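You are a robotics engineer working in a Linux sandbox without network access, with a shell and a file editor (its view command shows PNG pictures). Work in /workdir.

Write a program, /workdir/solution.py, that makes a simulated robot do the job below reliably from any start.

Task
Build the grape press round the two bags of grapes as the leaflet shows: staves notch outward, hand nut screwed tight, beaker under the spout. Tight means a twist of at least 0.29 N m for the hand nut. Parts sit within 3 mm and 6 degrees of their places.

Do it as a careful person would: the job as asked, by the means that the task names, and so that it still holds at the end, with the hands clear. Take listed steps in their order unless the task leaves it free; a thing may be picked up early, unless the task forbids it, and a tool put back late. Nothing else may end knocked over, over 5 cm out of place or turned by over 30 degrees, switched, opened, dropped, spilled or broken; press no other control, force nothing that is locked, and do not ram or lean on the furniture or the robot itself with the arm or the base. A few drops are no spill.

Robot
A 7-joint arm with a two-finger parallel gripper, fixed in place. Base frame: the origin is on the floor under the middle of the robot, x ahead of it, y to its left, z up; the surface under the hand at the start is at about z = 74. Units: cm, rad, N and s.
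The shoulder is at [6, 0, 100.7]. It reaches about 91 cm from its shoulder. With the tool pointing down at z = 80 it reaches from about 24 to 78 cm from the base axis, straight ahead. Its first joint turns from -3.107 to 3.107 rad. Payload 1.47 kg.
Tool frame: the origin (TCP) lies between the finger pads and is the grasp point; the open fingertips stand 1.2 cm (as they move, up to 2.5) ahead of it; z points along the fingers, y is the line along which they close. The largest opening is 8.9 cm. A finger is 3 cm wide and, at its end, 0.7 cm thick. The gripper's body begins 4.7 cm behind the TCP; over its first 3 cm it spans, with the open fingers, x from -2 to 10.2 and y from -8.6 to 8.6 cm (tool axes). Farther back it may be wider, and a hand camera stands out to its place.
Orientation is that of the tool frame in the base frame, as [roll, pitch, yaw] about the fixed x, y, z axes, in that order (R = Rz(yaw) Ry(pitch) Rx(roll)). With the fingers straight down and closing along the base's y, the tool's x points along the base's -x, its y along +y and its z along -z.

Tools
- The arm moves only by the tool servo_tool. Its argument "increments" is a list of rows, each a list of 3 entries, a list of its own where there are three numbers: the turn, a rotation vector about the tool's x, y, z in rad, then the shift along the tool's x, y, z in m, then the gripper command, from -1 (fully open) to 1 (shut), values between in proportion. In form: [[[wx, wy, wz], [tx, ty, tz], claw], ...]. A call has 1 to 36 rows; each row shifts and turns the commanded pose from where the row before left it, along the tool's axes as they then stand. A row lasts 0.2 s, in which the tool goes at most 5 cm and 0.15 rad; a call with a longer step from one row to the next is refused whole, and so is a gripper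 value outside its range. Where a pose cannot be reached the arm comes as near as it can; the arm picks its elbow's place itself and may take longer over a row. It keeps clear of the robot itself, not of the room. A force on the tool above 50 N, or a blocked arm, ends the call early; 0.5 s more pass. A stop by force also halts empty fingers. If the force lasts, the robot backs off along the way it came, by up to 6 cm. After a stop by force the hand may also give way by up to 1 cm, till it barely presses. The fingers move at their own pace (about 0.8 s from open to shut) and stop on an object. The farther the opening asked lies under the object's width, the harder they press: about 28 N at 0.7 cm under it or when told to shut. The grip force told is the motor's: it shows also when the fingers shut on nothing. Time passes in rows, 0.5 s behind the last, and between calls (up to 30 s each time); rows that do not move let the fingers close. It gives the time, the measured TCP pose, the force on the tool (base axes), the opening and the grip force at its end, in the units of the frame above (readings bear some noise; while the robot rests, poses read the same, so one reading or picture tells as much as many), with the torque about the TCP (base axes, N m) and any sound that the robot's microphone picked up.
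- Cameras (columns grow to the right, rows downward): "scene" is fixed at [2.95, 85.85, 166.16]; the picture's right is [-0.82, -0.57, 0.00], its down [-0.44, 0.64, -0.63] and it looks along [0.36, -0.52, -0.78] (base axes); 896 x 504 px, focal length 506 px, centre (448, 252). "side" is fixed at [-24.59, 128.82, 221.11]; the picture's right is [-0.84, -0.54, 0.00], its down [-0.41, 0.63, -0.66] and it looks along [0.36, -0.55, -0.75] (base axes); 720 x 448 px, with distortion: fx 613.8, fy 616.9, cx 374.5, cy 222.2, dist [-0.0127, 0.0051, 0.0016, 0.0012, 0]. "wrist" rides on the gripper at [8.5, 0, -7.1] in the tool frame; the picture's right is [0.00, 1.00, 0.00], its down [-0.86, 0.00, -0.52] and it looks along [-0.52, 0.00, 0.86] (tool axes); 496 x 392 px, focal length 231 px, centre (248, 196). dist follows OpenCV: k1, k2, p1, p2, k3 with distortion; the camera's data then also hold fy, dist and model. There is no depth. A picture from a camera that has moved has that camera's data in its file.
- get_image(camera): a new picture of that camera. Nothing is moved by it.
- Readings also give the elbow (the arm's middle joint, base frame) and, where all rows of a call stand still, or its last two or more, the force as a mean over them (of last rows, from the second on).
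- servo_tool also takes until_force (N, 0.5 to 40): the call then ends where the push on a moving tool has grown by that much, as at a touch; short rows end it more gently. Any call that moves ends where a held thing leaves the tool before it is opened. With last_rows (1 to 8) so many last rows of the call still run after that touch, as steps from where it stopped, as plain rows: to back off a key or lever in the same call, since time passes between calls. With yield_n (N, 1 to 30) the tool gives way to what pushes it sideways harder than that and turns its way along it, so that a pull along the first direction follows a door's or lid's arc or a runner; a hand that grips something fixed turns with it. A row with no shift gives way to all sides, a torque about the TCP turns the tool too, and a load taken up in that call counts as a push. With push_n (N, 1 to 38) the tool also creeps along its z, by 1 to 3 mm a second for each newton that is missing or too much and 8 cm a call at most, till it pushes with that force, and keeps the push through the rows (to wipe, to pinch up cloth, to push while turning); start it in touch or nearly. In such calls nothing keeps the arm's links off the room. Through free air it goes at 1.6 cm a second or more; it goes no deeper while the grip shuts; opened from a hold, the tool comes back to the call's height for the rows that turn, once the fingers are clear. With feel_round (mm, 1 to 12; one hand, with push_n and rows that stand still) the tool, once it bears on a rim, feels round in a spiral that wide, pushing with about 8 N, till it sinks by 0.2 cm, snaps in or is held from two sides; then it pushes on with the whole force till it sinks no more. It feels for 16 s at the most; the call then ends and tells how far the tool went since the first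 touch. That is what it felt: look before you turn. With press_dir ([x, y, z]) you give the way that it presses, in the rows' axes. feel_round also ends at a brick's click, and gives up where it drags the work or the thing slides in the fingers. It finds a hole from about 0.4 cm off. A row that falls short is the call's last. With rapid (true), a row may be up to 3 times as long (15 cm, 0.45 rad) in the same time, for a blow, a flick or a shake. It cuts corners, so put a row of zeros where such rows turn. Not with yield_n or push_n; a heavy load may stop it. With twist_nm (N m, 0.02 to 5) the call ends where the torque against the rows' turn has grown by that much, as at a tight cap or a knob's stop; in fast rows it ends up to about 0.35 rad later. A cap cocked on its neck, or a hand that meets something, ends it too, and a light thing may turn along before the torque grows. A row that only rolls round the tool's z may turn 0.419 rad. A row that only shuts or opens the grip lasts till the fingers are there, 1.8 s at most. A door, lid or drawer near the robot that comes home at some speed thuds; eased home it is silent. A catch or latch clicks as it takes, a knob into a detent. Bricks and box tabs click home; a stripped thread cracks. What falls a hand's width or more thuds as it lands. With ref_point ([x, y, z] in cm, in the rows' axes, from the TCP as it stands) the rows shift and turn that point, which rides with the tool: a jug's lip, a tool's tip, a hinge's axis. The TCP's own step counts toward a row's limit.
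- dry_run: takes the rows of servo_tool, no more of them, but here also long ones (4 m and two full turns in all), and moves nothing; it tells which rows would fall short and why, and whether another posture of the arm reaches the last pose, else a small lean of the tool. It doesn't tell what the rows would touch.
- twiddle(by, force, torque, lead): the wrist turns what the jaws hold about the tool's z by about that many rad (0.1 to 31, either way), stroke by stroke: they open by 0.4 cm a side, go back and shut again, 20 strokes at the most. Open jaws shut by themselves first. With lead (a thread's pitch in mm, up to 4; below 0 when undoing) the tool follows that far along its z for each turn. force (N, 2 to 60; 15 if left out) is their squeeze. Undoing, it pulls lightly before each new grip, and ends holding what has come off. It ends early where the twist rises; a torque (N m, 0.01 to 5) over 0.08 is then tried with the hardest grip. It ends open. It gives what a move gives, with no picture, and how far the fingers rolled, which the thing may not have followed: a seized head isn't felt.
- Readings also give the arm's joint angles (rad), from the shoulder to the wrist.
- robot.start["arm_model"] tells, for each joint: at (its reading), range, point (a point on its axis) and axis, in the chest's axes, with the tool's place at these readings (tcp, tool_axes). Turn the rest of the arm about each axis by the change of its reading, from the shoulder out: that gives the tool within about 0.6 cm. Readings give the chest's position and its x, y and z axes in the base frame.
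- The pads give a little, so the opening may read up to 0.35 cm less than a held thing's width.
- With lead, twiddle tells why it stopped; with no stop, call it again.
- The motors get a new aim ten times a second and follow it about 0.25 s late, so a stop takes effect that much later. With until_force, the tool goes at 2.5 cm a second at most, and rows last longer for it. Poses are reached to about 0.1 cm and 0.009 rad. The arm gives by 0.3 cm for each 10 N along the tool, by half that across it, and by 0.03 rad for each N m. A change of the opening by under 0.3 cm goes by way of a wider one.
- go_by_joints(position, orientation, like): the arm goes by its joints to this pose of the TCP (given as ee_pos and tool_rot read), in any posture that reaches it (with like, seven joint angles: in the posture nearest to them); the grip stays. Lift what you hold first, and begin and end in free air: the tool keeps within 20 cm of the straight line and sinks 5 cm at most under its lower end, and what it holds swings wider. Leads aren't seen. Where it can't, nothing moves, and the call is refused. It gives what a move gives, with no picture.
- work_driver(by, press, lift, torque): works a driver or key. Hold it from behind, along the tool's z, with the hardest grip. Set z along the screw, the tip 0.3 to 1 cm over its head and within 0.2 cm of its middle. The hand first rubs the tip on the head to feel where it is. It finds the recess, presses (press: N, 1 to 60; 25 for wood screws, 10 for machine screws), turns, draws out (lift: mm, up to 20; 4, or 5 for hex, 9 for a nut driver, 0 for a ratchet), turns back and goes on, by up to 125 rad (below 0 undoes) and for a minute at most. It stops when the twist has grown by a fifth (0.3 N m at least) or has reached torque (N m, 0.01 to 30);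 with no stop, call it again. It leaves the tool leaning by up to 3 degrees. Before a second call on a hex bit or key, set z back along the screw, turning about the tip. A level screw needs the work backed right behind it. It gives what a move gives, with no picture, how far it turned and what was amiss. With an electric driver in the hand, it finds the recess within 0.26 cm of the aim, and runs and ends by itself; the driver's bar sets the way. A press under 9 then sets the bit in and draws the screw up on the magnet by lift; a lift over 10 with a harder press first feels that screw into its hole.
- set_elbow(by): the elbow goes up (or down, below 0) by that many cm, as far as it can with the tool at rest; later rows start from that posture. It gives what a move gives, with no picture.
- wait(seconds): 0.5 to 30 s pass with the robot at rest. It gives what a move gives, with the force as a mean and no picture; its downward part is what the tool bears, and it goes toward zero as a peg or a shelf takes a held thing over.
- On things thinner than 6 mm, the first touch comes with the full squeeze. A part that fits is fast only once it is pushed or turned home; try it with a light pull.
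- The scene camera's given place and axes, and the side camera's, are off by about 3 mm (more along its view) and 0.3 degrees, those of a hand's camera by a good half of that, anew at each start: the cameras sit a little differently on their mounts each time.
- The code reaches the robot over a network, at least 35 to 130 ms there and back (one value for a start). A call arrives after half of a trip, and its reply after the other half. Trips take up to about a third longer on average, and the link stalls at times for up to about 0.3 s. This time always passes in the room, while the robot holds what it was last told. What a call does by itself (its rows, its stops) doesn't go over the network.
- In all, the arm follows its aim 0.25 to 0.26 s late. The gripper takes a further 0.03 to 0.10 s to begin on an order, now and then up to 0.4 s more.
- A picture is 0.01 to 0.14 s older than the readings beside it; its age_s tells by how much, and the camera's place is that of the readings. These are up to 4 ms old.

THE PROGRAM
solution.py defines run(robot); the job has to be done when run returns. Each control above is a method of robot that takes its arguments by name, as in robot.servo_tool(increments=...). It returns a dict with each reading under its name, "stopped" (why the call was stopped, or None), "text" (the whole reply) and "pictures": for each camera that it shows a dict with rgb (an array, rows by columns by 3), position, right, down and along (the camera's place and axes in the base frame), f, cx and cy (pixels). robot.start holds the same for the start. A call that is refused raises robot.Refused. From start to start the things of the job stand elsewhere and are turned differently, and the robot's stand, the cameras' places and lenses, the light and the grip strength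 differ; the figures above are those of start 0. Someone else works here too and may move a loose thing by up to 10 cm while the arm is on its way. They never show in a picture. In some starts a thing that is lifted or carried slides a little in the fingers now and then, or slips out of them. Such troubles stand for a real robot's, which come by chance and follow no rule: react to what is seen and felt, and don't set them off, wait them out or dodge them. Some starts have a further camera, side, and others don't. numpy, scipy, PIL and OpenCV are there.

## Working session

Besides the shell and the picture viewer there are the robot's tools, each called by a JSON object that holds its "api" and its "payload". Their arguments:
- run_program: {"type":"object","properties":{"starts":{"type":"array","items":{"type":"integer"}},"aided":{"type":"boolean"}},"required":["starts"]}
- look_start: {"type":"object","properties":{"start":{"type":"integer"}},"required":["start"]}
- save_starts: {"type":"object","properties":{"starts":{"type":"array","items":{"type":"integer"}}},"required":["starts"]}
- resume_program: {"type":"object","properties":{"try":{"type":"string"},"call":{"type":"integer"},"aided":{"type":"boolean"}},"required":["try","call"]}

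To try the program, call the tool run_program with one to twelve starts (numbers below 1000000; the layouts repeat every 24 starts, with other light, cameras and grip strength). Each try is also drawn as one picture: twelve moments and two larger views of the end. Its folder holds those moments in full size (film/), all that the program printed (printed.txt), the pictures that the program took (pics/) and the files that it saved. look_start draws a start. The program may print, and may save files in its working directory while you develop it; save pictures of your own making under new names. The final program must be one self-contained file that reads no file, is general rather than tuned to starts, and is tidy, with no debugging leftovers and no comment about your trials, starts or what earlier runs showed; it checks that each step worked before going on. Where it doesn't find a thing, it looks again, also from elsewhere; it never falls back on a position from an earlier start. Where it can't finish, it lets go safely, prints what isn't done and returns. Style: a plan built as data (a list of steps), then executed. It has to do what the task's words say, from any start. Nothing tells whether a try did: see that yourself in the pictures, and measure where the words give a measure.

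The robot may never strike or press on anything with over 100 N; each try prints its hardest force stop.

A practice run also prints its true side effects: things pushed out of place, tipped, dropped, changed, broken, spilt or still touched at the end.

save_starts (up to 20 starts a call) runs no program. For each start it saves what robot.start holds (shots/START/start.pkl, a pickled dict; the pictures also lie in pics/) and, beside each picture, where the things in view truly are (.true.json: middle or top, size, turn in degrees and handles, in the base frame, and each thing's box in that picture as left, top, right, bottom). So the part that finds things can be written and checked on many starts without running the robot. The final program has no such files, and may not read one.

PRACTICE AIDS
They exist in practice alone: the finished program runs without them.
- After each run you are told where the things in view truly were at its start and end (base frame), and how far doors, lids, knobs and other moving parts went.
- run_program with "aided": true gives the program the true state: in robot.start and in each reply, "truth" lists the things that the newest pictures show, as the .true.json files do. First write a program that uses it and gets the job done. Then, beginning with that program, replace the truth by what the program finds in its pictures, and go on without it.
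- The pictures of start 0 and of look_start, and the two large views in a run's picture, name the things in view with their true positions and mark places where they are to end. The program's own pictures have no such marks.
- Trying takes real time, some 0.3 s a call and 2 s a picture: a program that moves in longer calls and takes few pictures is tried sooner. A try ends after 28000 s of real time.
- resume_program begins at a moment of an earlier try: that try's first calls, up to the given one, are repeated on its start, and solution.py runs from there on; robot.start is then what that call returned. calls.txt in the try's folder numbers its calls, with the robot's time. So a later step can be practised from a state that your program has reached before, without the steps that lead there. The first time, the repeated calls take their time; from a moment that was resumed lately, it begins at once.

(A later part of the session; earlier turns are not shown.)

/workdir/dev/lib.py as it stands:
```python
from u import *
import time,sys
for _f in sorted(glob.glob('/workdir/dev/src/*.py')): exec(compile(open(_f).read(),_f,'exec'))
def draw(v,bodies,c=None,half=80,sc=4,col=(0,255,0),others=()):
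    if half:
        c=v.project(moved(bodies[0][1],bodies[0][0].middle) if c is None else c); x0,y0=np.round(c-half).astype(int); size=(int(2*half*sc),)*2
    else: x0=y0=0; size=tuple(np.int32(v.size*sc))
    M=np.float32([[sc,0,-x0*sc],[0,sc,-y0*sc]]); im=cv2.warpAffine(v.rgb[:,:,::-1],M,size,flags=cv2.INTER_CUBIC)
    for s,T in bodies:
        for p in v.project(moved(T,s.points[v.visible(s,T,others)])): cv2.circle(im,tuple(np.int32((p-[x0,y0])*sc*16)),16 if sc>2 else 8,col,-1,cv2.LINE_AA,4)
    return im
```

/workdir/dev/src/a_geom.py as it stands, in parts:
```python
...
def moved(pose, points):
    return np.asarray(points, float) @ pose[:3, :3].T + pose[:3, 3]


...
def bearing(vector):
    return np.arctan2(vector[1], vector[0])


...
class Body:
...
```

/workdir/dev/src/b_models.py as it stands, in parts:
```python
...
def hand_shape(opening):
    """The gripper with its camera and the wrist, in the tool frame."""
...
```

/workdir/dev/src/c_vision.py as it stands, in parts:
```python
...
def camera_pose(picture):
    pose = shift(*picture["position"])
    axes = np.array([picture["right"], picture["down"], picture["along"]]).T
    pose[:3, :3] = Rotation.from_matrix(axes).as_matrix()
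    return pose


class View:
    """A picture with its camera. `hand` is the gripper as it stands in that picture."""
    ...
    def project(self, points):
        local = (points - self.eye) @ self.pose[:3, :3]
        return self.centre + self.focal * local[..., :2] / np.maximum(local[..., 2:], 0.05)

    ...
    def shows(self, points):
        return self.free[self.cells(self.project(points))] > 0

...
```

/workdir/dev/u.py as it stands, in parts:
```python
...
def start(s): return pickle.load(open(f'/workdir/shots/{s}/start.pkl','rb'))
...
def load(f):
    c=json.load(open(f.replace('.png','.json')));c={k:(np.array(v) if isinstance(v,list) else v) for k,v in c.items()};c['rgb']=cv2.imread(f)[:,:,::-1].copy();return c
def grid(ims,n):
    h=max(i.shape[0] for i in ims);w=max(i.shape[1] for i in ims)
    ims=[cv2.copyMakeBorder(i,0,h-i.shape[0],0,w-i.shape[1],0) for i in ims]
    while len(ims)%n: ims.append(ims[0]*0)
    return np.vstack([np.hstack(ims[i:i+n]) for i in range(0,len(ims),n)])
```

{"api": "run_program", "payload": {"starts": [36,37,38,39,40,41,42,43,44,45,46,47], "aided": true}}

```text
start 36: the program ran to its end; ended at 38 s after 23 calls; force stops 0; side effects: none; picture: runs/009_start36/film.png
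truly, at the start (base frame, cm): juice beaker middle [26.8, -16.4, 76.3], turned -46.0 degrees; bag of grapes middle [59.6, -19.5, 78.0], turned 53.0 degrees; half round plate middle [51.6, 4.0, 76.4], turned 171.0 degrees; press block middle [63.5, -6.8, 75.1], turned 83.0 degrees; bag of grapes middle [33.7, -28.2, 76.9], turned 144.0 degrees; half round plate middle [49.8, -14.6, 76.4], turned -88.0 degrees; press block middle [40.2, -18.0, 76.2], turned -106.0 degrees; basket stave middle [34.5, 62.8, 79.7], turned -106.0 degrees; basket stave middle [32.7, 56.9, 79.7], turned -106.0 degrees; basket stave middle [30.9, 51.0, 79.7], turned -106.0 degrees; basket stave middle [29.2, 45.0, 79.7], turned -106.0 degrees; basket stave middle [40.4, 61.1, 79.7], turned -106.0 degrees; basket stave middle [38.6, 55.1, 79.7], turned -106.0 degrees; basket stave middle [36.9, 49.2, 79.7], turned -106.0 degrees; basket stave middle [35.1, 43.3, 79.7], turned -106.0 degrees; basket hoop middle [56.4, 55.6, 75.9], turned -61.0 degrees
truly, at the end (base frame, cm): juice beaker middle [26.8, -16.4, 76.3], turned -46.0 degrees; bag of grapes middle [59.6, -19.5, 78.0], turned 53.0 degrees; half round plate middle [51.6, 4.0, 76.4], turned 171.0 degrees; press block middle [63.5, -6.8, 75.1], turned 83.0 degrees; bag of grapes middle [33.7, -28.2, 76.9], turned 144.0 degrees; half round plate middle [49.8, -14.6, 76.4], turned -88.0 degrees; press block middle [40.2, -18.0, 76.2], turned -106.0 degrees; basket stave middle [34.5, 62.8, 79.7], turned -106.0 degrees; basket stave middle [32.7, 56.9, 79.7], turned -106.0 degrees; basket stave middle [30.9, 51.0, 79.7], turned -106.0 degrees; basket stave middle [29.2, 45.0, 79.7], turned -106.0 degrees; basket stave middle [40.4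, 61.1, 79.7], turned -106.0 degrees; basket stave middle [38.6, 55.1, 79.7], turned -106.0 degrees; basket stave middle [36.9, 49.2, 79.7], turned -106.0 degrees; basket stave middle [35.1, 43.3, 79.7], turned -106.0 degrees; basket hoop middle [56.4, 55.6, 75.9], turned -61.0 degrees

start 37: the program ran to its end; ended at 35 s after 23 calls; force stops 0; side effects: none; picture: runs/009_start37/film.png
truly, at the start (base frame, cm): juice beaker middle [37.4, -24.2, 76.9], turned 94.0 degrees; bag of grapes middle [59.4, -6.9, 78.0], turned 94.0 degrees; half round plate middle [32.5, 5.2, 75.9], turned -111.0 degrees; press block middle [43.9, 0.5, 76.2], turned 65.0 degrees; bag of grapes middle [37.5, -12.9, 78.0], turned 56.0 degrees; half round plate middle [69.6, -6.1, 75.3], turned -22.0 degrees; press block middle [63.0, 7.7, 75.7], turned 86.0 degrees; basket stave middle [39.5, 63.8, 79.7], turned -103.0 degrees; basket stave middle [38.1, 57.7, 79.7], turned -103.0 degrees; basket stave middle [36.8, 51.7, 79.7], turned -103.0 degrees; basket stave middle [35.4, 45.6, 79.7], turned -103.0 degrees; basket stave middle [45.6, 62.4, 79.7], turned -103.0 degrees; basket stave middle [44.2, 56.3, 79.7], turned -103.0 degrees; basket stave middle [42.8, 50.3, 79.7], turned -103.0 degrees; basket stave middle [41.4, 44.2, 79.7], turned -103.0 degrees; basket hoop middle [55.4, 47.5, 75.9], turned -121.0 degrees
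truly, at the end (base frame, cm): juice beaker middle [37.4, -24.2, 76.9], turned 94.0 degrees; bag of grapes middle [59.4, -6.9, 78.0], turned 94.0 degrees; half round plate middle [32.5, 5.2, 75.9], turned -111.0 degrees; press block middle [43.9, 0.5, 76.2], turned 65.0 degrees; bag of grapes middle [37.5, -12.9, 78.0], turned 56.0 degrees; half round plate middle [69.6, -6.1, 75.3], turned -22.0 degrees; press block middle [63.0, 7.7, 75.7], turned 86.0 degrees; basket stave middle [39.5, 63.8, 79.7], turned -103.0 degrees; basket stave middle [38.1, 57.7, 79.7], turned -103.0 degrees; basket stave middle [36.8, 51.7, 79.7], turned -103.0 degrees; basket stave middle [35.4, 45.6, 79.7], turned -103.0 degrees; basket stave middle [45.6, 62.4, 79.7], turned -103.0 degrees; basket stave middle [44.2, 56.3, 79.7], turned -103.0 degrees; basket stave middle [42.8, 50.3, 79.7], turned -103.0 degrees; basket stave middle [41.4, 44.2, 79.7], turned -103.0 degrees; basket hoop middle [55.4, 47.5, 75.9], turned -121.0 degrees

start 38: the program ran to its end; ended at 31 s after 23 calls; force stops 0; side effects: none; picture: runs/009_start38/film.png
truly, at the start (base frame, cm): juice beaker middle [48.6, -4.2, 77.4], turned -84.0 degrees; bag of grapes middle [34.7, -8.5, 78.0], turned 3.0 degrees; half round plate middle [52.7, -16.7, 75.3], turned -43.0 degrees; press block middle [41.8, 11.9, 76.2], turned -114.0 degrees; bag of grapes middle [57.9, 1.5, 78.0], turned 131.0 degrees; half round plate middle [69.4, -2.0, 75.3], turned -70.0 degrees; press block middle [63.6, 20.8, 75.1], turned 87.0 degrees; basket stave middle [38.1, 67.8, 79.7], turned -88.0 degrees; basket stave middle [38.3, 61.6, 79.7], turned -88.0 degrees; basket stave middle [38.4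, 55.4, 79.7], turned -88.0 degrees; basket stave middle [38.6, 49.2, 79.7], turned -88.0 degrees; basket stave middle [44.3, 67.9, 79.7], turned -88.0 degrees; basket stave middle [44.5, 61.7, 79.7], turned -88.0 degrees; basket stave middle [44.6, 55.5, 79.7], turned -88.0 degrees; basket stave middle [44.8, 49.4, 79.7], turned -88.0 degrees; basket hoop middle [64.6, 61.7, 75.9], turned 27.0 degrees
truly, at the end (base frame, cm): juice beaker middle [48.6, -4.2, 77.4], turned -84.0 degrees; bag of grapes middle [34.7, -8.5, 78.0], turned 3.0 degrees; half round plate middle [52.7, -16.7, 75.3], turned -43.0 degrees; press block middle [41.8, 11.9, 76.2], turned -114.0 degrees; bag of grapes middle [57.9, 1.5, 78.0], turned 131.0 degrees; half round plate middle [69.4, -2.0, 75.3], turned -70.0 degrees; press block middle [63.6, 20.8, 75.1], turned 87.0 degrees; basket stave middle [38.1, 67.8, 79.7], turned -88.0 degrees; basket stave middle [38.3, 61.6, 79.7], turned -88.0 degrees; basket stave middle [38.4, 55.4, 79.7], turned -88.0 degrees; basket stave middle [38.6, 49.2, 79.7], turned -88.0 degrees; basket stave middle [44.3, 67.9, 79.7], turned -88.0 degrees; basket stave middle [44.5, 61.7, 79.7], turned -88.0 degrees; basket stave middle [44.6, 55.5, 79.7], turned -88.0 degrees; basket stave middle [44.8, 49.4, 79.7], turned -88.0 degrees; basket hoop middle [64.6, 61.7, 75.9], turned 27.0 degrees

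start 39: the program ran to its end; ended at 29 s after 23 calls; force stops 0; side effects: none; picture: runs/009_start39/film.png
truly, at the start (base frame, cm): juice beaker middle [27.8, -24.0, 76.3], turned -54.0 degrees; bag of grapes middle [58.7, -40.1, 76.9], turned -122.0 degrees; half round plate middle [36.0, -47.3, 76.4], turned -135.0 degrees; press block middle [41.9, -14.8, 75.1], turned -11.0 degrees; bag of grapes middle [38.0, -54.5, 78.0], turned 62.0 degrees; half round plate middle [22.1, -50.5, 76.4], turned 42.0 degrees; press block middle [13.3, -58.0, 75.1], turned 73.0 degrees; basket stave middle [68.7, 6.8, 79.7], turned -138.0 degrees; basket stave middle [64.1, 2.6, 79.7], turned -138.0 degrees; basket stave middle [59.4, -1.5, 79.7], turned -138.0 degrees; basket stave middle [54.8, -5.6, 79.7], turned -138.0 degrees; basket stave middle [72.8, 2.2, 79.7], turned -138.0 degrees; basket stave middle [68.2, -2.0, 79.7], turned -138.0 degrees; basket stave middle [63.6, -6.1, 79.7], turned -138.0 degrees; basket stave middle [59.0, -10.2, 79.7], turned -138.0 degrees; basket hoop middle [79.8, -8.8, 75.9], turned 23.0 degrees
truly, at the end (base frame, cm): juice beaker middle [27.8, -24.0, 76.3], turned -54.0 degrees; bag of grapes middle [58.7, -40.1, 76.9], turned -122.0 degrees; half round plate middle [36.0, -47.3, 76.4], turned -135.0 degrees; press block middle [41.9, -14.8, 75.1], turned -11.0 degrees; bag of grapes middle [38.0, -54.5, 78.0], turned 62.0 degrees; half round plate middle [22.1, -50.5, 76.4], turned 42.0 degrees; press block middle [13.3, -58.0, 75.1], turned 73.0 degrees; basket stave middle [68.7, 6.8, 79.7], turned -138.0 degrees; basket stave middle [64.1, 2.6, 79.7], turned -138.0 degrees; basket stave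 middle [59.4, -1.5, 79.7], turned -138.0 degrees; basket stave middle [54.8, -5.6, 79.7], turned -138.0 degrees; basket stave middle [72.8, 2.2, 79.7], turned -138.0 degrees; basket stave middle [68.2, -2.0, 79.7], turned -138.0 degrees; basket stave middle [63.6, -6.1, 79.7], turned -138.0 degrees; basket stave middle [59.0, -10.2, 79.7], turned -138.0 degrees; basket hoop middle [79.8, -8.8, 75.9], turned 23.0 degrees

start 40: the program ran to its end; ended at 31 s after 23 calls; force stops 0; side effects: none; picture: runs/009_start40/film.png
truly, at the start (base frame, cm): juice beaker middle [62.7, -3.8, 76.3], turned -78.0 degrees; bag of grapes middle [51.8, 12.9, 78.0], turned -29.0 degrees; half round plate middle [30.1, -13.3, 75.3], turned 162.0 degrees; press block middle [34.5, 6.9, 76.2], turned 35.0 degrees; bag of grapes middle [37.3, -6.0, 78.0], turned -176.0 degrees; half round plate middle [47.6, -5.4, 76.4], turned 85.0 degrees; press block middle [31.8, 31.0, 75.1], turned 74.0 degrees; basket stave middle [30.7, 71.8, 79.7], turned -87.0 degrees; basket stave middle [31.1, 65.6, 79.7], turned -87.0 degrees; basket stave middle [31.4, 59.4, 79.7], turned -87.0 degrees; basket stave middle [31.8, 53.2, 79.7], turned -87.0 degrees; basket stave middle [36.9, 72.1, 79.7], turned -87.0 degrees; basket stave middle [37.3, 65.9, 79.7], turned -87.0 degrees; basket stave middle [37.6, 59.8, 79.7], turned -87.0 degrees; basket stave middle [38.0, 53.6, 79.7], turned -87.0 degrees; basket hoop middle [46.4, 66.2, 75.9], turned -92.0 degrees
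truly, at the end (base frame, cm): juice beaker middle [62.7, -3.8, 76.3], turned -78.0 degrees; bag of grapes middle [51.8, 12.9, 78.0], turned -29.0 degrees; half round plate middle [30.1, -13.3, 75.3], turned 162.0 degrees; press block middle [34.5, 6.9, 76.2], turned 35.0 degrees; bag of grapes middle [37.3, -6.0, 78.0], turned -176.0 degrees; half round plate middle [47.6, -5.4, 76.4], turned 85.0 degrees; press block middle [31.8, 31.0, 75.1], turned 74.0 degrees; basket stave middle [30.7, 71.8, 79.7], turned -87.0 degrees; basket stave middle [31.1, 65.6, 79.7], turned -87.0 degrees; basket stave middle [31.4, 59.4, 79.7], turned -87.0 degrees; basket stave middle [31.8, 53.2, 79.7], turned -87.0 degrees; basket stave middle [36.9, 72.1, 79.7], turned -87.0 degrees; basket stave middle [37.3, 65.9, 79.7], turned -87.0 degrees; basket stave middle [37.6, 59.8, 79.7], turned -87.0 degrees; basket stave middle [38.0, 53.6, 79.7], turned -87.0 degrees; basket hoop middle [46.4, 66.2, 75.9], turned -92.0 degrees

start 41: the program ran to its end; ended at 32 s after 23 calls; force stops 0; side effects: none; picture: runs/009_start41/film.png
truly, at the start (base frame, cm): juice beaker middle [42.8, -23.7, 77.4], turned -52.0 degrees; bag of grapes middle [67.6, -4.7, 78.0], turned 98.0 degrees; half round plate middle [55.4, -31.4, 75.3], turned -170.0 degrees; press block middle [59.8, -11.7, 76.2], turned 164.0 degrees; bag of grapes middle [56.8, 1.0, 76.7], turned -167.0 degrees; half round plate middle [75.6, -12.6, 75.3], turned -89.0 degrees; press block middle [50.0, -5.9, 76.2], turned 90.0 degrees; basket stave middle [46.2, 58.5, 79.7], turned -102.0 degrees; basket stave middle [44.9, 52.5, 79.7], turned -102.0 degrees; basket stave middle [43.7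, 46.4, 79.7], turned -102.0 degrees; basket stave middle [42.4, 40.3, 79.7], turned -102.0 degrees; basket stave middle [52.3, 57.3, 79.7], turned -102.0 degrees; basket stave middle [51.0, 51.2, 79.7], turned -102.0 degrees; basket stave middle [49.7, 45.1, 79.7], turned -102.0 degrees; basket stave middle [48.5, 39.1, 79.7], turned -102.0 degrees; basket hoop middle [64.7, 55.8, 75.9], turned 165.0 degrees
truly, at the end (base frame, cm): juice beaker middle [42.8, -23.7, 77.4], turned -52.0 degrees; bag of grapes middle [67.6, -4.7, 78.0], turned 98.0 degrees; half round plate middle [55.4, -31.4, 75.3], turned -170.0 degrees; press block middle [59.8, -11.7, 76.2], turned 164.0 degrees; bag of grapes middle [56.8, 1.0, 76.7], turned -167.0 degrees; half round plate middle [75.6, -12.6, 75.3], turned -89.0 degrees; press block middle [50.0, -5.9, 76.2], turned 90.0 degrees; basket stave middle [46.2, 58.5, 79.7], turned -102.0 degrees; basket stave middle [44.9, 52.5, 79.7], turned -102.0 degrees; basket stave middle [43.7, 46.4, 79.7], turned -102.0 degrees; basket stave middle [42.4, 40.3, 79.7], turned -102.0 degrees; basket stave middle [52.3, 57.3, 79.7], turned -102.0 degrees; basket stave middle [51.0, 51.2, 79.7], turned -102.0 degrees; basket stave middle [49.7, 45.1, 79.7], turned -102.0 degrees; basket stave middle [48.5, 39.1, 79.7], turned -102.0 degrees; basket hoop middle [64.7, 55.8, 75.9], turned 165.0 degrees

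start 42: the program ran to its end; ended at 28 s after 23 calls; force stops 0; side effects: none; picture: runs/009_start42/film.png
truly, at the start (base frame, cm): juice beaker middle [74.0, -21.4, 76.3], turned -175.0 degrees; bag of grapes middle [65.7, -8.0, 78.0], turned -90.0 degrees; half round plate middle [59.3, -4.7, 76.4], turned 77.0 degrees; press block middle [39.1, -14.1, 76.2], turned -100.0 degrees; bag of grapes middle [65.7, -20.4, 78.0], turned -90.0 degrees; half round plate middle [60.4, -31.4, 75.3], turned -167.0 degrees; press block middle [46.3, -13.2, 76.2], turned -77.0 degrees; basket stave middle [45.2, 55.4, 79.7], turned -99.0 degrees; basket stave middle [44.3, 49.2, 79.7], turned -99.0 degrees; basket stave middle [43.3, 43.1, 79.7], turned -99.0 degrees; basket stave middle [42.4, 37.0, 79.7], turned -99.0 degrees; basket stave middle [51.4, 54.4, 79.7], turned -99.0 degrees; basket stave middle [50.4, 48.3, 79.7], turned -99.0 degrees; basket stave middle [49.5, 42.2, 79.7], turned -99.0 degrees; basket stave middle [48.5, 36.0, 79.7], turned -99.0 degrees; basket hoop middle [64.3, 40.8, 75.9], turned 95.0 degrees
truly, at the end (base frame, cm): juice beaker middle [74.0, -21.4, 76.3], turned -175.0 degrees; bag of grapes middle [65.7, -8.0, 78.0], turned -90.0 degrees; half round plate middle [59.3, -4.7, 76.4], turned 77.0 degrees; press block middle [39.1, -14.1, 76.2], turned -100.0 degrees; bag of grapes middle [65.7, -20.4, 78.0], turned -90.0 degrees; half round plate middle [60.4, -31.4, 75.3], turned -167.0 degrees; press block middle [46.3, -13.2, 76.2], turned -77.0 degrees; basket stave middle [45.2, 55.4, 79.7], turned -99.0 degrees; basket stave middle [44.3, 49.2, 79.7], turned -99.0 degrees; basket stave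 middle [43.3, 43.1, 79.7], turned -99.0 degrees; basket stave middle [42.4, 37.0, 79.7], turned -99.0 degrees; basket stave middle [51.4, 54.4, 79.7], turned -99.0 degrees; basket stave middle [50.4, 48.3, 79.7], turned -99.0 degrees; basket stave middle [49.5, 42.2, 79.7], turned -99.0 degrees; basket stave middle [48.5, 36.0, 79.7], turned -99.0 degrees; basket hoop middle [64.3, 40.8, 75.9], turned 95.0 degrees

start 43: the program ran to its end; ended at 28 s after 23 calls; force stops 0; side effects: none; picture: runs/009_start43/film.png
truly, at the start (base frame, cm): juice beaker middle [36.0, -14.8, 76.3], turned 150.0 degrees; bag of grapes middle [73.7, -2.5, 76.9], turned -6.0 degrees; half round plate middle [59.7, 4.2, 76.4], turned 171.0 degrees; press block middle [40.9, 11.0, 75.1], turned -175.0 degrees; bag of grapes middle [65.0, -16.6, 78.0], turned -94.0 degrees; half round plate middle [58.4, -11.9, 76.4], turned -87.0 degrees; press block middle [46.6, -21.0, 75.1], turned -170.0 degrees; basket stave middle [40.4, 65.1, 79.7], turned -92.0 degrees; basket stave middle [40.2, 58.9, 79.7], turned -92.0 degrees; basket stave middle [40.0, 52.7, 79.7], turned -92.0 degrees; basket stave middle [39.9, 46.5, 79.7], turned -92.0 degrees; basket stave middle [46.6, 64.9, 79.7], turned -92.0 degrees; basket stave middle [46.4, 58.7, 79.7], turned -92.0 degrees; basket stave middle [46.2, 52.5, 79.7], turned -92.0 degrees; basket stave middle [46.1, 46.3, 79.7], turned -92.0 degrees; basket hoop middle [61.7, 54.7, 75.9], turned -38.0 degrees
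truly, at the end (base frame, cm): juice beaker middle [36.0, -14.8, 76.3], turned 150.0 degrees; bag of grapes middle [73.7, -2.5, 76.9], turned -6.0 degrees; half round plate middle [59.7, 4.2, 76.4], turned 171.0 degrees; press block middle [40.9, 11.0, 75.1], turned -175.0 degrees; bag of grapes middle [65.0, -16.6, 78.0], turned -94.0 degrees; half round plate middle [58.4, -11.9, 76.4], turned -87.0 degrees; press block middle [46.6, -21.0, 75.1], turned -170.0 degrees; basket stave middle [40.4, 65.1, 79.7], turned -92.0 degrees; basket stave middle [40.2, 58.9, 79.7], turned -92.0 degrees; basket stave middle [40.0, 52.7, 79.7], turned -92.0 degrees; basket stave middle [39.9, 46.5, 79.7], turned -92.0 degrees; basket stave middle [46.6, 64.9, 79.7], turned -92.0 degrees; basket stave middle [46.4, 58.7, 79.7], turned -92.0 degrees; basket stave middle [46.2, 52.5, 79.7], turned -92.0 degrees; basket stave middle [46.1, 46.3, 79.7], turned -92.0 degrees; basket hoop middle [61.7, 54.7, 75.9], turned -38.0 degrees

start 44: the program ran to its end; ended at 30 s after 23 calls; force stops 0; side effects: none; picture: runs/009_start44/film.png
truly, at the start (base frame, cm): juice beaker middle [22.6, -53.0, 76.3], turned 135.0 degrees; bag of grapes middle [42.7, -61.6, 76.9], turned 87.0 degrees; half round plate middle [48.4, -41.4, 76.4], turned -67.0 degrees; press block middle [12.6, -41.2, 75.1], turned -21.0 degrees; bag of grapes middle [38.2, -50.0, 78.0], turned 55.0 degrees; half round plate middle [27.0, -42.0, 76.4], turned 38.0 degrees; press block middle [41.1, -32.5, 76.2], turned -29.0 degrees; basket stave middle [73.5, 15.6, 79.7], turned -140.0 degrees; basket stave middle [68.7, 11.6, 79.7], turned -140.0 degrees; basket stave middle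 [64.0, 7.6, 79.7], turned -140.0 degrees; basket stave middle [59.3, 3.6, 79.7], turned -140.0 degrees; basket stave middle [77.5, 10.8, 79.7], turned -140.0 degrees; basket stave middle [72.7, 6.8, 79.7], turned -140.0 degrees; basket stave middle [68.0, 2.8, 79.7], turned -140.0 degrees; basket stave middle [63.3, -1.2, 79.7], turned -140.0 degrees; basket hoop middle [88.4, -0.9, 75.8], turned 17.0 degrees
truly, at the end (base frame, cm): juice beaker middle [22.6, -53.0, 76.3], turned 135.0 degrees; bag of grapes middle [42.7, -61.6, 76.9], turned 87.0 degrees; half round plate middle [48.4, -41.4, 76.4], turned -67.0 degrees; press block middle [12.6, -41.2, 75.1], turned -21.0 degrees; bag of grapes middle [38.2, -50.0, 78.0], turned 55.0 degrees; half round plate middle [27.0, -42.0, 76.4], turned 38.0 degrees; press block middle [41.1, -32.5, 76.2], turned -29.0 degrees; basket stave middle [73.5, 15.6, 79.7], turned -140.0 degrees; basket stave middle [68.7, 11.6, 79.7], turned -140.0 degrees; basket stave middle [64.0, 7.6, 79.7], turned -140.0 degrees; basket stave middle [59.3, 3.6, 79.7], turned -140.0 degrees; basket stave middle [77.5, 10.8, 79.7], turned -140.0 degrees; basket stave middle [72.7, 6.8, 79.7], turned -140.0 degrees; basket stave middle [68.0, 2.8, 79.7], turned -140.0 degrees; basket stave middle [63.3, -1.2, 79.7], turned -140.0 degrees; basket hoop middle [88.4, -0.9, 75.8], turned 17.0 degrees

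start 45: the program ran to its end; ended at 28 s after 23 calls; force stops 0; side effects: none; picture: runs/009_start45/film.png
truly, at the start (base frame, cm): juice beaker middle [47.7, -28.4, 76.8], turned 168.0 degrees; bag of grapes middle [84.7, -13.6, 76.9], turned -73.0 degrees; half round plate middle [68.2, -6.9, 76.4], turned -90.0 degrees; press block middle [57.9, -3.4, 76.2], turned 103.0 degrees; bag of grapes middle [61.5, -31.4, 76.9], turned 162.0 degrees; half round plate middle [68.3, -19.3, 76.4], turned -90.0 degrees; press block middle [75.8, -20.2, 76.2], turned -142.0 degrees; basket stave middle [51.9, 55.2, 79.7], turned -91.0 degrees; basket stave middle [51.8, 49.0, 79.7], turned -91.0 degrees; basket stave middle [51.7, 42.8, 79.7], turned -91.0 degrees; basket stave middle [51.6, 36.6, 79.7], turned -91.0 degrees; basket stave middle [58.1, 55.1, 79.7], turned -91.0 degrees; basket stave middle [58.0, 48.9, 79.7], turned -91.0 degrees; basket stave middle [57.9, 42.7, 79.7], turned -91.0 degrees; basket stave middle [57.8, 36.5, 79.7], turned -91.0 degrees; basket hoop middle [73.1, 50.2, 75.9], turned -82.0 degrees
truly, at the end (base frame, cm): juice beaker middle [47.7, -28.4, 76.8], turned 168.0 degrees; bag of grapes middle [84.7, -13.6, 76.9], turned -73.0 degrees; half round plate middle [68.2, -6.9, 76.4], turned -90.0 degrees; press block middle [57.9, -3.4, 76.2], turned 103.0 degrees; bag of grapes middle [61.5, -31.4, 76.9], turned 162.0 degrees; half round plate middle [68.3, -19.3, 76.4], turned -90.0 degrees; press block middle [75.8, -20.2, 76.2], turned -142.0 degrees; basket stave middle [51.9, 55.2, 79.7], turned -91.0 degrees; basket stave middle [51.8, 49.0, 79.7], turned -91.0 degrees; basket stave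 middle [51.7, 42.8, 79.7], turned -91.0 degrees; basket stave middle [51.6, 36.6, 79.7], turned -91.0 degrees; basket stave middle [58.1, 55.1, 79.7], turned -91.0 degrees; basket stave middle [58.0, 48.9, 79.7], turned -91.0 degrees; basket stave middle [57.9, 42.7, 79.7], turned -91.0 degrees; basket stave middle [57.8, 36.5, 79.7], turned -91.0 degrees; basket hoop middle [73.1, 50.2, 75.9], turned -82.0 degrees

start 46: the program ran to its end; ended at 31 s after 23 calls; force stops 0; side effects: none; picture: runs/009_start46/film.png
truly, at the start (base frame, cm): juice beaker middle [28.8, -55.6, 77.4], turned -17.0 degrees; bag of grapes middle [28.9, -28.8, 78.0], turned -126.0 degrees; half round plate middle [32.9, -38.7, 76.4], turned -132.0 degrees; press block middle [31.9, -17.8, 75.1], turned 37.0 degrees; bag of grapes middle [13.0, -53.2, 77.1], turned -166.0 degrees; half round plate middle [24.6, -47.9, 76.4], turned -132.0 degrees; press block middle [43.3, -52.1, 75.1], turned 34.0 degrees; basket stave middle [65.8, 16.8, 79.7], turned -115.0 degrees; basket stave middle [63.1, 11.2, 79.7], turned -115.0 degrees; basket stave middle [60.4, 5.6, 79.7], turned -115.0 degrees; basket stave middle [57.8, 0.0, 79.7], turned -115.0 degrees; basket stave middle [71.4, 14.2, 79.7], turned -115.0 degrees; basket stave middle [68.7, 8.6, 79.7], turned -115.0 degrees; basket stave middle [66.0, 3.0, 79.7], turned -115.0 degrees; basket stave middle [63.4, -2.6, 79.7], turned -115.0 degrees; basket hoop middle [76.9, -4.0, 75.9], turned 46.0 degrees
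truly, at the end (base frame, cm): juice beaker middle [28.8, -55.6, 77.4], turned -17.0 degrees; bag of grapes middle [28.9, -28.8, 78.0], turned -126.0 degrees; half round plate middle [32.9, -38.7, 76.4], turned -132.0 degrees; press block middle [31.9, -17.8, 75.1], turned 37.0 degrees; bag of grapes middle [13.0, -53.2, 77.1], turned -166.0 degrees; half round plate middle [24.6, -47.9, 76.4], turned -132.0 degrees; press block middle [43.3, -52.1, 75.1], turned 34.0 degrees; basket stave middle [65.8, 16.8, 79.7], turned -115.0 degrees; basket stave middle [63.1, 11.2, 79.7], turned -115.0 degrees; basket stave middle [60.4, 5.6, 79.7], turned -115.0 degrees; basket stave middle [57.8, 0.0, 79.7], turned -115.0 degrees; basket stave middle [71.4, 14.2, 79.7], turned -115.0 degrees; basket stave middle [68.7, 8.6, 79.7], turned -115.0 degrees; basket stave middle [66.0, 3.0, 79.7], turned -115.0 degrees; basket stave middle [63.4, -2.6, 79.7], turned -115.0 degrees; basket hoop middle [76.9, -4.0, 75.9], turned 46.0 degrees

start 47: the program ran to its end; ended at 31 s after 23 calls; force stops 0; side effects: none; picture: runs/009_start47/film.png
truly, at the start (base frame, cm): juice beaker middle [29.2, -65.0, 76.3], turned -7.0 degrees; bag of grapes middle [48.9, -47.9, 78.0], turned 92.0 degrees; half round plate middle [40.0, -44.6, 76.4], turned -131.0 degrees; press block middle [36.9, -36.6, 76.2], turned -177.0 degrees; bag of grapes middle [40.2, -59.1, 78.0], turned 14.0 degrees; half round plate middle [29.8, -51.8, 76.4], turned -58.0 degrees; press block middle [10.3, -49.7, 75.1], turned -65.0 degrees; basket stave middle [76.2, 14.4, 79.7], turned -147.0 degrees; basket stave middle [70.9, 11.0, 79.7], turned -147.0 degrees; basket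 stave middle [65.7, 7.7, 79.7], turned -147.0 degrees; basket stave middle [60.5, 4.4, 79.7], turned -147.0 degrees; basket stave middle [79.5, 9.1, 79.7], turned -147.0 degrees; basket stave middle [74.3, 5.8, 79.7], turned -147.0 degrees; basket stave middle [69.1, 2.5, 79.7], turned -147.0 degrees; basket stave middle [63.8, -0.9, 79.7], turned -147.0 degrees; basket hoop middle [83.2, 0.1, 75.9], turned 34.0 degrees
truly, at the end (base frame, cm): juice beaker middle [29.2, -65.0, 76.3], turned -7.0 degrees; bag of grapes middle [48.9, -47.9, 78.0], turned 92.0 degrees; half round plate middle [40.0, -44.6, 76.4], turned -131.0 degrees; press block middle [36.9, -36.6, 76.2], turned -177.0 degrees; bag of grapes middle [40.2, -59.1, 78.0], turned 14.0 degrees; half round plate middle [29.8, -51.8, 76.4], turned -58.0 degrees; press block middle [10.3, -49.7, 75.1], turned -65.0 degrees; basket stave middle [76.2, 14.4, 79.7], turned -147.0 degrees; basket stave middle [70.9, 11.0, 79.7], turned -147.0 degrees; basket stave middle [65.7, 7.7, 79.7], turned -147.0 degrees; basket stave middle [60.5, 4.4, 79.7], turned -147.0 degrees; basket stave middle [79.5, 9.1, 79.7], turned -147.0 degrees; basket stave middle [74.3, 5.8, 79.7], turned -147.0 degrees; basket stave middle [69.1, 2.5, 79.7], turned -147.0 degrees; basket stave middle [63.8, -0.9, 79.7], turned -147.0 degrees; basket hoop middle [83.2, 0.1, 75.9], turned 34.0 degrees
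```

View /workdir/start0/pics/000_scene.png

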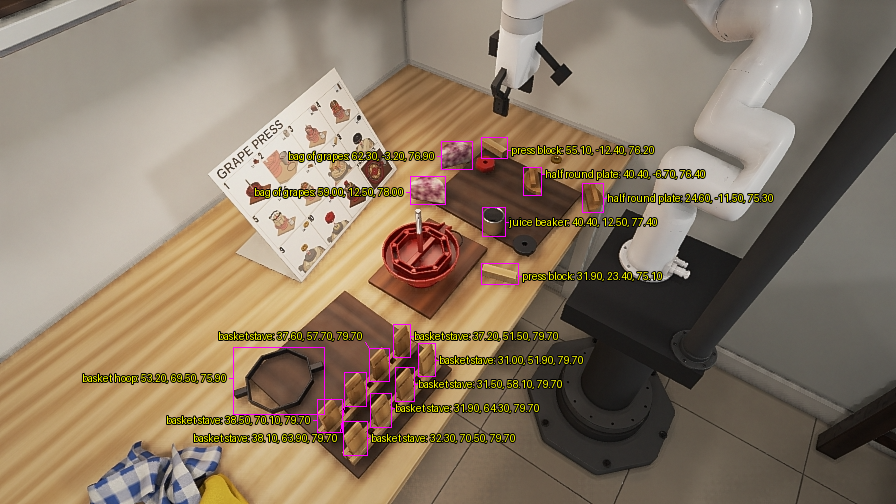

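```bash
cd /workdir/dev && cat >> lib.py <<'E'
def survey(s):
    d=pickle.load(open(glob.glob(f'/workdir/runs/00[89]_start{s}/survey.pkl')[0],'rb'))
    d['V']=[View(p,T@d['mount'],Body(hand_shape(round(o,1)),T)) for p,T,o in d['log']]
    d['S']=View(d['scene'],camera_pose(d['scene']))
    return d
E
python -c "
from lib import *
d=survey(37)
cv2.imwrite('../v/a.png',grid([v.rgb[:,:,::-1] for v in d['V'][5:]],3))
d=survey(41)
cv2.imwrite('../v/b.png',grid([v.rgb[:,:,::-1] for v in d['V'][5:]],3))
print(d['truth'][:2])
"
```

```text
[{'name': 'juice beaker', 'centre': [42.8, -23.7, 77.4], 'size': [5.2, 5.1, 4.6], 'yaw': -52.0, 'tilt': 0, 'foot_top_z': [75.1, 79.7]}, {'name': 'bag of grapes', 'centre': [67.6, -4.7, 78.0], 'size': [9.0, 3.8, 5.8], 'yaw': 98.0, 'tilt': 0, 'foot_top_z': [75.1, 80.9]}]
```

View /workdir/v/a.png

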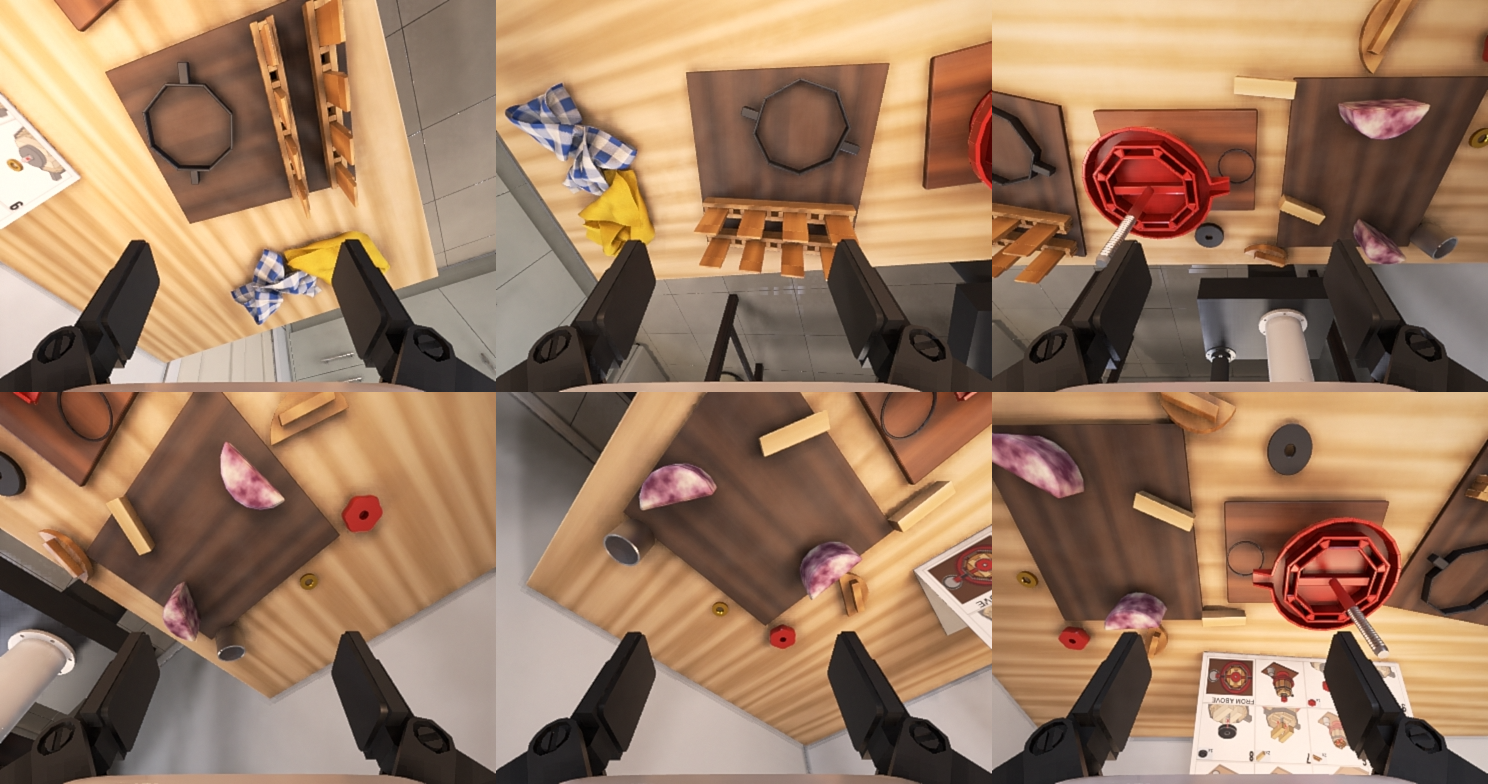

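```bash
cd /workdir/dev && cat > t1.py <<'E'
from lib import *
def ortho(v,T,z,x0=-55,x1=85,y0=-35,y1=60,sc=5):
    X,Y=np.meshgrid(np.arange(x0,x1,1/sc),np.arange(y1,y0,-1/sc))
    P=moved(T,np.c_[X.ravel(),Y.ravel(),np.full(X.size,z)])
    px=np.float32(v.project(P)).reshape(*X.shape,2)
    return cv2.remap(v.rgb,px,None,cv2.INTER_LINEAR), v.shows(P).reshape(X.shape)
ims=[]
for s in (37,39,26,46):
    d=survey(s)
    O=[ortho(v,d['press'],1.1) for v in d['V'][5:]+[d['S']]]
    A=np.array([np.where(m[...,None],o,np.nan) for o,m in O],np.float32)
    im=np.nan_to_num(np.nanmedian(A,0)).astype(np.uint8)[:,:,::-1].copy()
    for x in range(-50,85,10): cv2.putText(im,str(x),((x+55)*5,470),0,.4,(0,255,255)); cv2.line(im,((x+55)*5,455),((x+55)*5,475),(0,255,255))
    for y in range(-30,60,10): cv2.putText(im,str(y),(0,(60-y)*5),0,.4,(0,255,255)); cv2.line(im,(0,(60-y)*5),(20,(60-y)*5),(0,255,255))
    ims.append(im)
cv2.imwrite('../v/a.png',grid(ims,2))
E
python t1.py 2>&1 | grep -v -i warn; python -c "
from lib import *
for s in range(24,48):
    d=pickle.load(open(glob.glob(f'/workdir/runs/00[89]_start{s}/survey.pkl')[0],'rb'));T=d['press']
    print(s,s%24,T[:2,3],round(np.degrees(bearing(T[:,0])),1),'scene cam in press',moved(inv(T),d['scene']['position']),'base',moved(inv(T),[0,0,74])[:2], start(s%24)['chest position'])
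"
```

```text
  im=np.nan_to_num(np.nanmedian(A,0)).astype(np.uint8)[:,:,::-1].copy()
24 0 [46.484 32.826] -89.8 scene cam in press [-41.408 -66.979  84.387] base [ 32.653 -46.606] [0.01, -0.01, 100.69]
25 1 [56.083 -9.696] -135.1 scene cam in press [-63.096 -19.58   85.345] base [ 32.922 -46.427] [-0.01, -0.0, 100.71]
26 2 [34.424 45.464] -44.8 scene cam in press [-69.967 -50.035  75.971] base [  7.61  -56.516] [-0.0, -0.01, 100.7]
27 3 [56.486 22.827] -89.8 scene cam in press [-53.134 -44.462  94.832] base [ 22.634 -56.564] [-0.01, 0.01, 100.7]
28 4 [ 59.612 -27.375] -135.0 scene cam in press [-59.942 -48.429  90.959] base [ 22.814 -61.502] [0.0, 0.01, 100.69]
29 5 [51.46  32.831] -90.0 scene cam in press [-71.078 -39.779 127.253] base [ 32.823 -51.465] [0.02, 0.01, 100.68]
30 6 [ 48.996 -23.819] -135.0 scene cam in press [-52.538 -59.334  76.924] base [ 17.805 -51.488] [-0.03, 0.01, 100.69]
31 7 [ 56.082 -23.82 ] -134.9 scene cam in press [-83.681 -45.587 103.839] base [ 22.718 -56.537] [-0.01, 0.0, 100.69]
32 8 [51.488 27.845] -90.1 scene cam in press [-61.93  -49.559  78.77 ] base [ 27.918 -51.449] [-0.0, -0.0, 100.72]
33 9 [ 52.534 -13.22 ] -134.9 scene cam in press [-74.099 -52.9   114.815] base [ 27.758 -46.52 ] [-0.01, 0.0, 100.69]
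34 10 [ 59.602 -27.373] -135.0 scene cam in press [-52.271 -38.465 100.292] base [ 22.792 -61.499] [-0.01, -0.01, 100.7]
35 11 [34.43  45.474] -45.0 scene cam in press [ 55.038 -42.778  97.175] base [  7.822 -56.499] [-0.01, 0.01, 100.69]
36 12 [46.493 22.814] -89.9 scene cam in press [-159.037 -113.642  131.576] base [ 22.751 -46.524] [0.0, -0.0, 100.7]
37 13 [51.489 22.835] -90.0 scene cam in press [-77.08  -34.8    69.893] base [ 22.822 -51.495] [0.01, 0.0, 100.7]
38 14 [51.474 32.838] -90.0 scene cam in press [-48.654 -46.086  86.847] base [ 32.822 -51.484] [-0.0, 0.01, 100.68]
39 15 [ 52.536 -27.356] -135.0 scene cam in press [-60.06  -48.766  83.528] base [ 17.836 -56.482] [-0.01, 0.01, 100.71]
40 16 [46.48 37.83] -90.0 scene cam in press [-63.391 -49.411  67.788] base [ 37.789 -46.512] [0.0, 0.0, 100.69]
41 17 [56.471 17.83 ] -89.8 scene cam in press [-58.128 -21.133  96.922] base [ 17.67  -56.521] [0.0, -0.0, 100.71]
42 18 [56.48  17.832] -89.9 scene cam in press [-68.798 -30.951  75.036] base [ 17.692 -56.524] [0.0, -0.01, 100.68]
43 19 [56.48  27.823] -89.9 scene cam in press [-58.065 -37.203  85.802] base [ 27.749 -56.516] [0.01, -0.0, 100.68]
44 20 [ 59.626 -20.288] -135.1 scene cam in press [-76.694 -16.931  75.106] base [ 27.927 -56.453] [0.02, -0.0, 100.69]
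45 21 [66.487 17.807] -90.4 scene cam in press [-76.486  -7.798  70.857] base [ 18.247 -66.367] [0.02, -0.0, 100.71]
46 22 [ 52.555 -20.288] -135.2 scene cam in press [ 56.577 -58.083  88.851] base [ 23.004 -51.424] [-0.02, 0.02, 100.69]
47 23 [ 56.078 -23.814] -134.8 scene cam in press [-48.756 -44.692  97.241] base [ 22.61  -56.574] [0.01, -0.01, 100.69]
```

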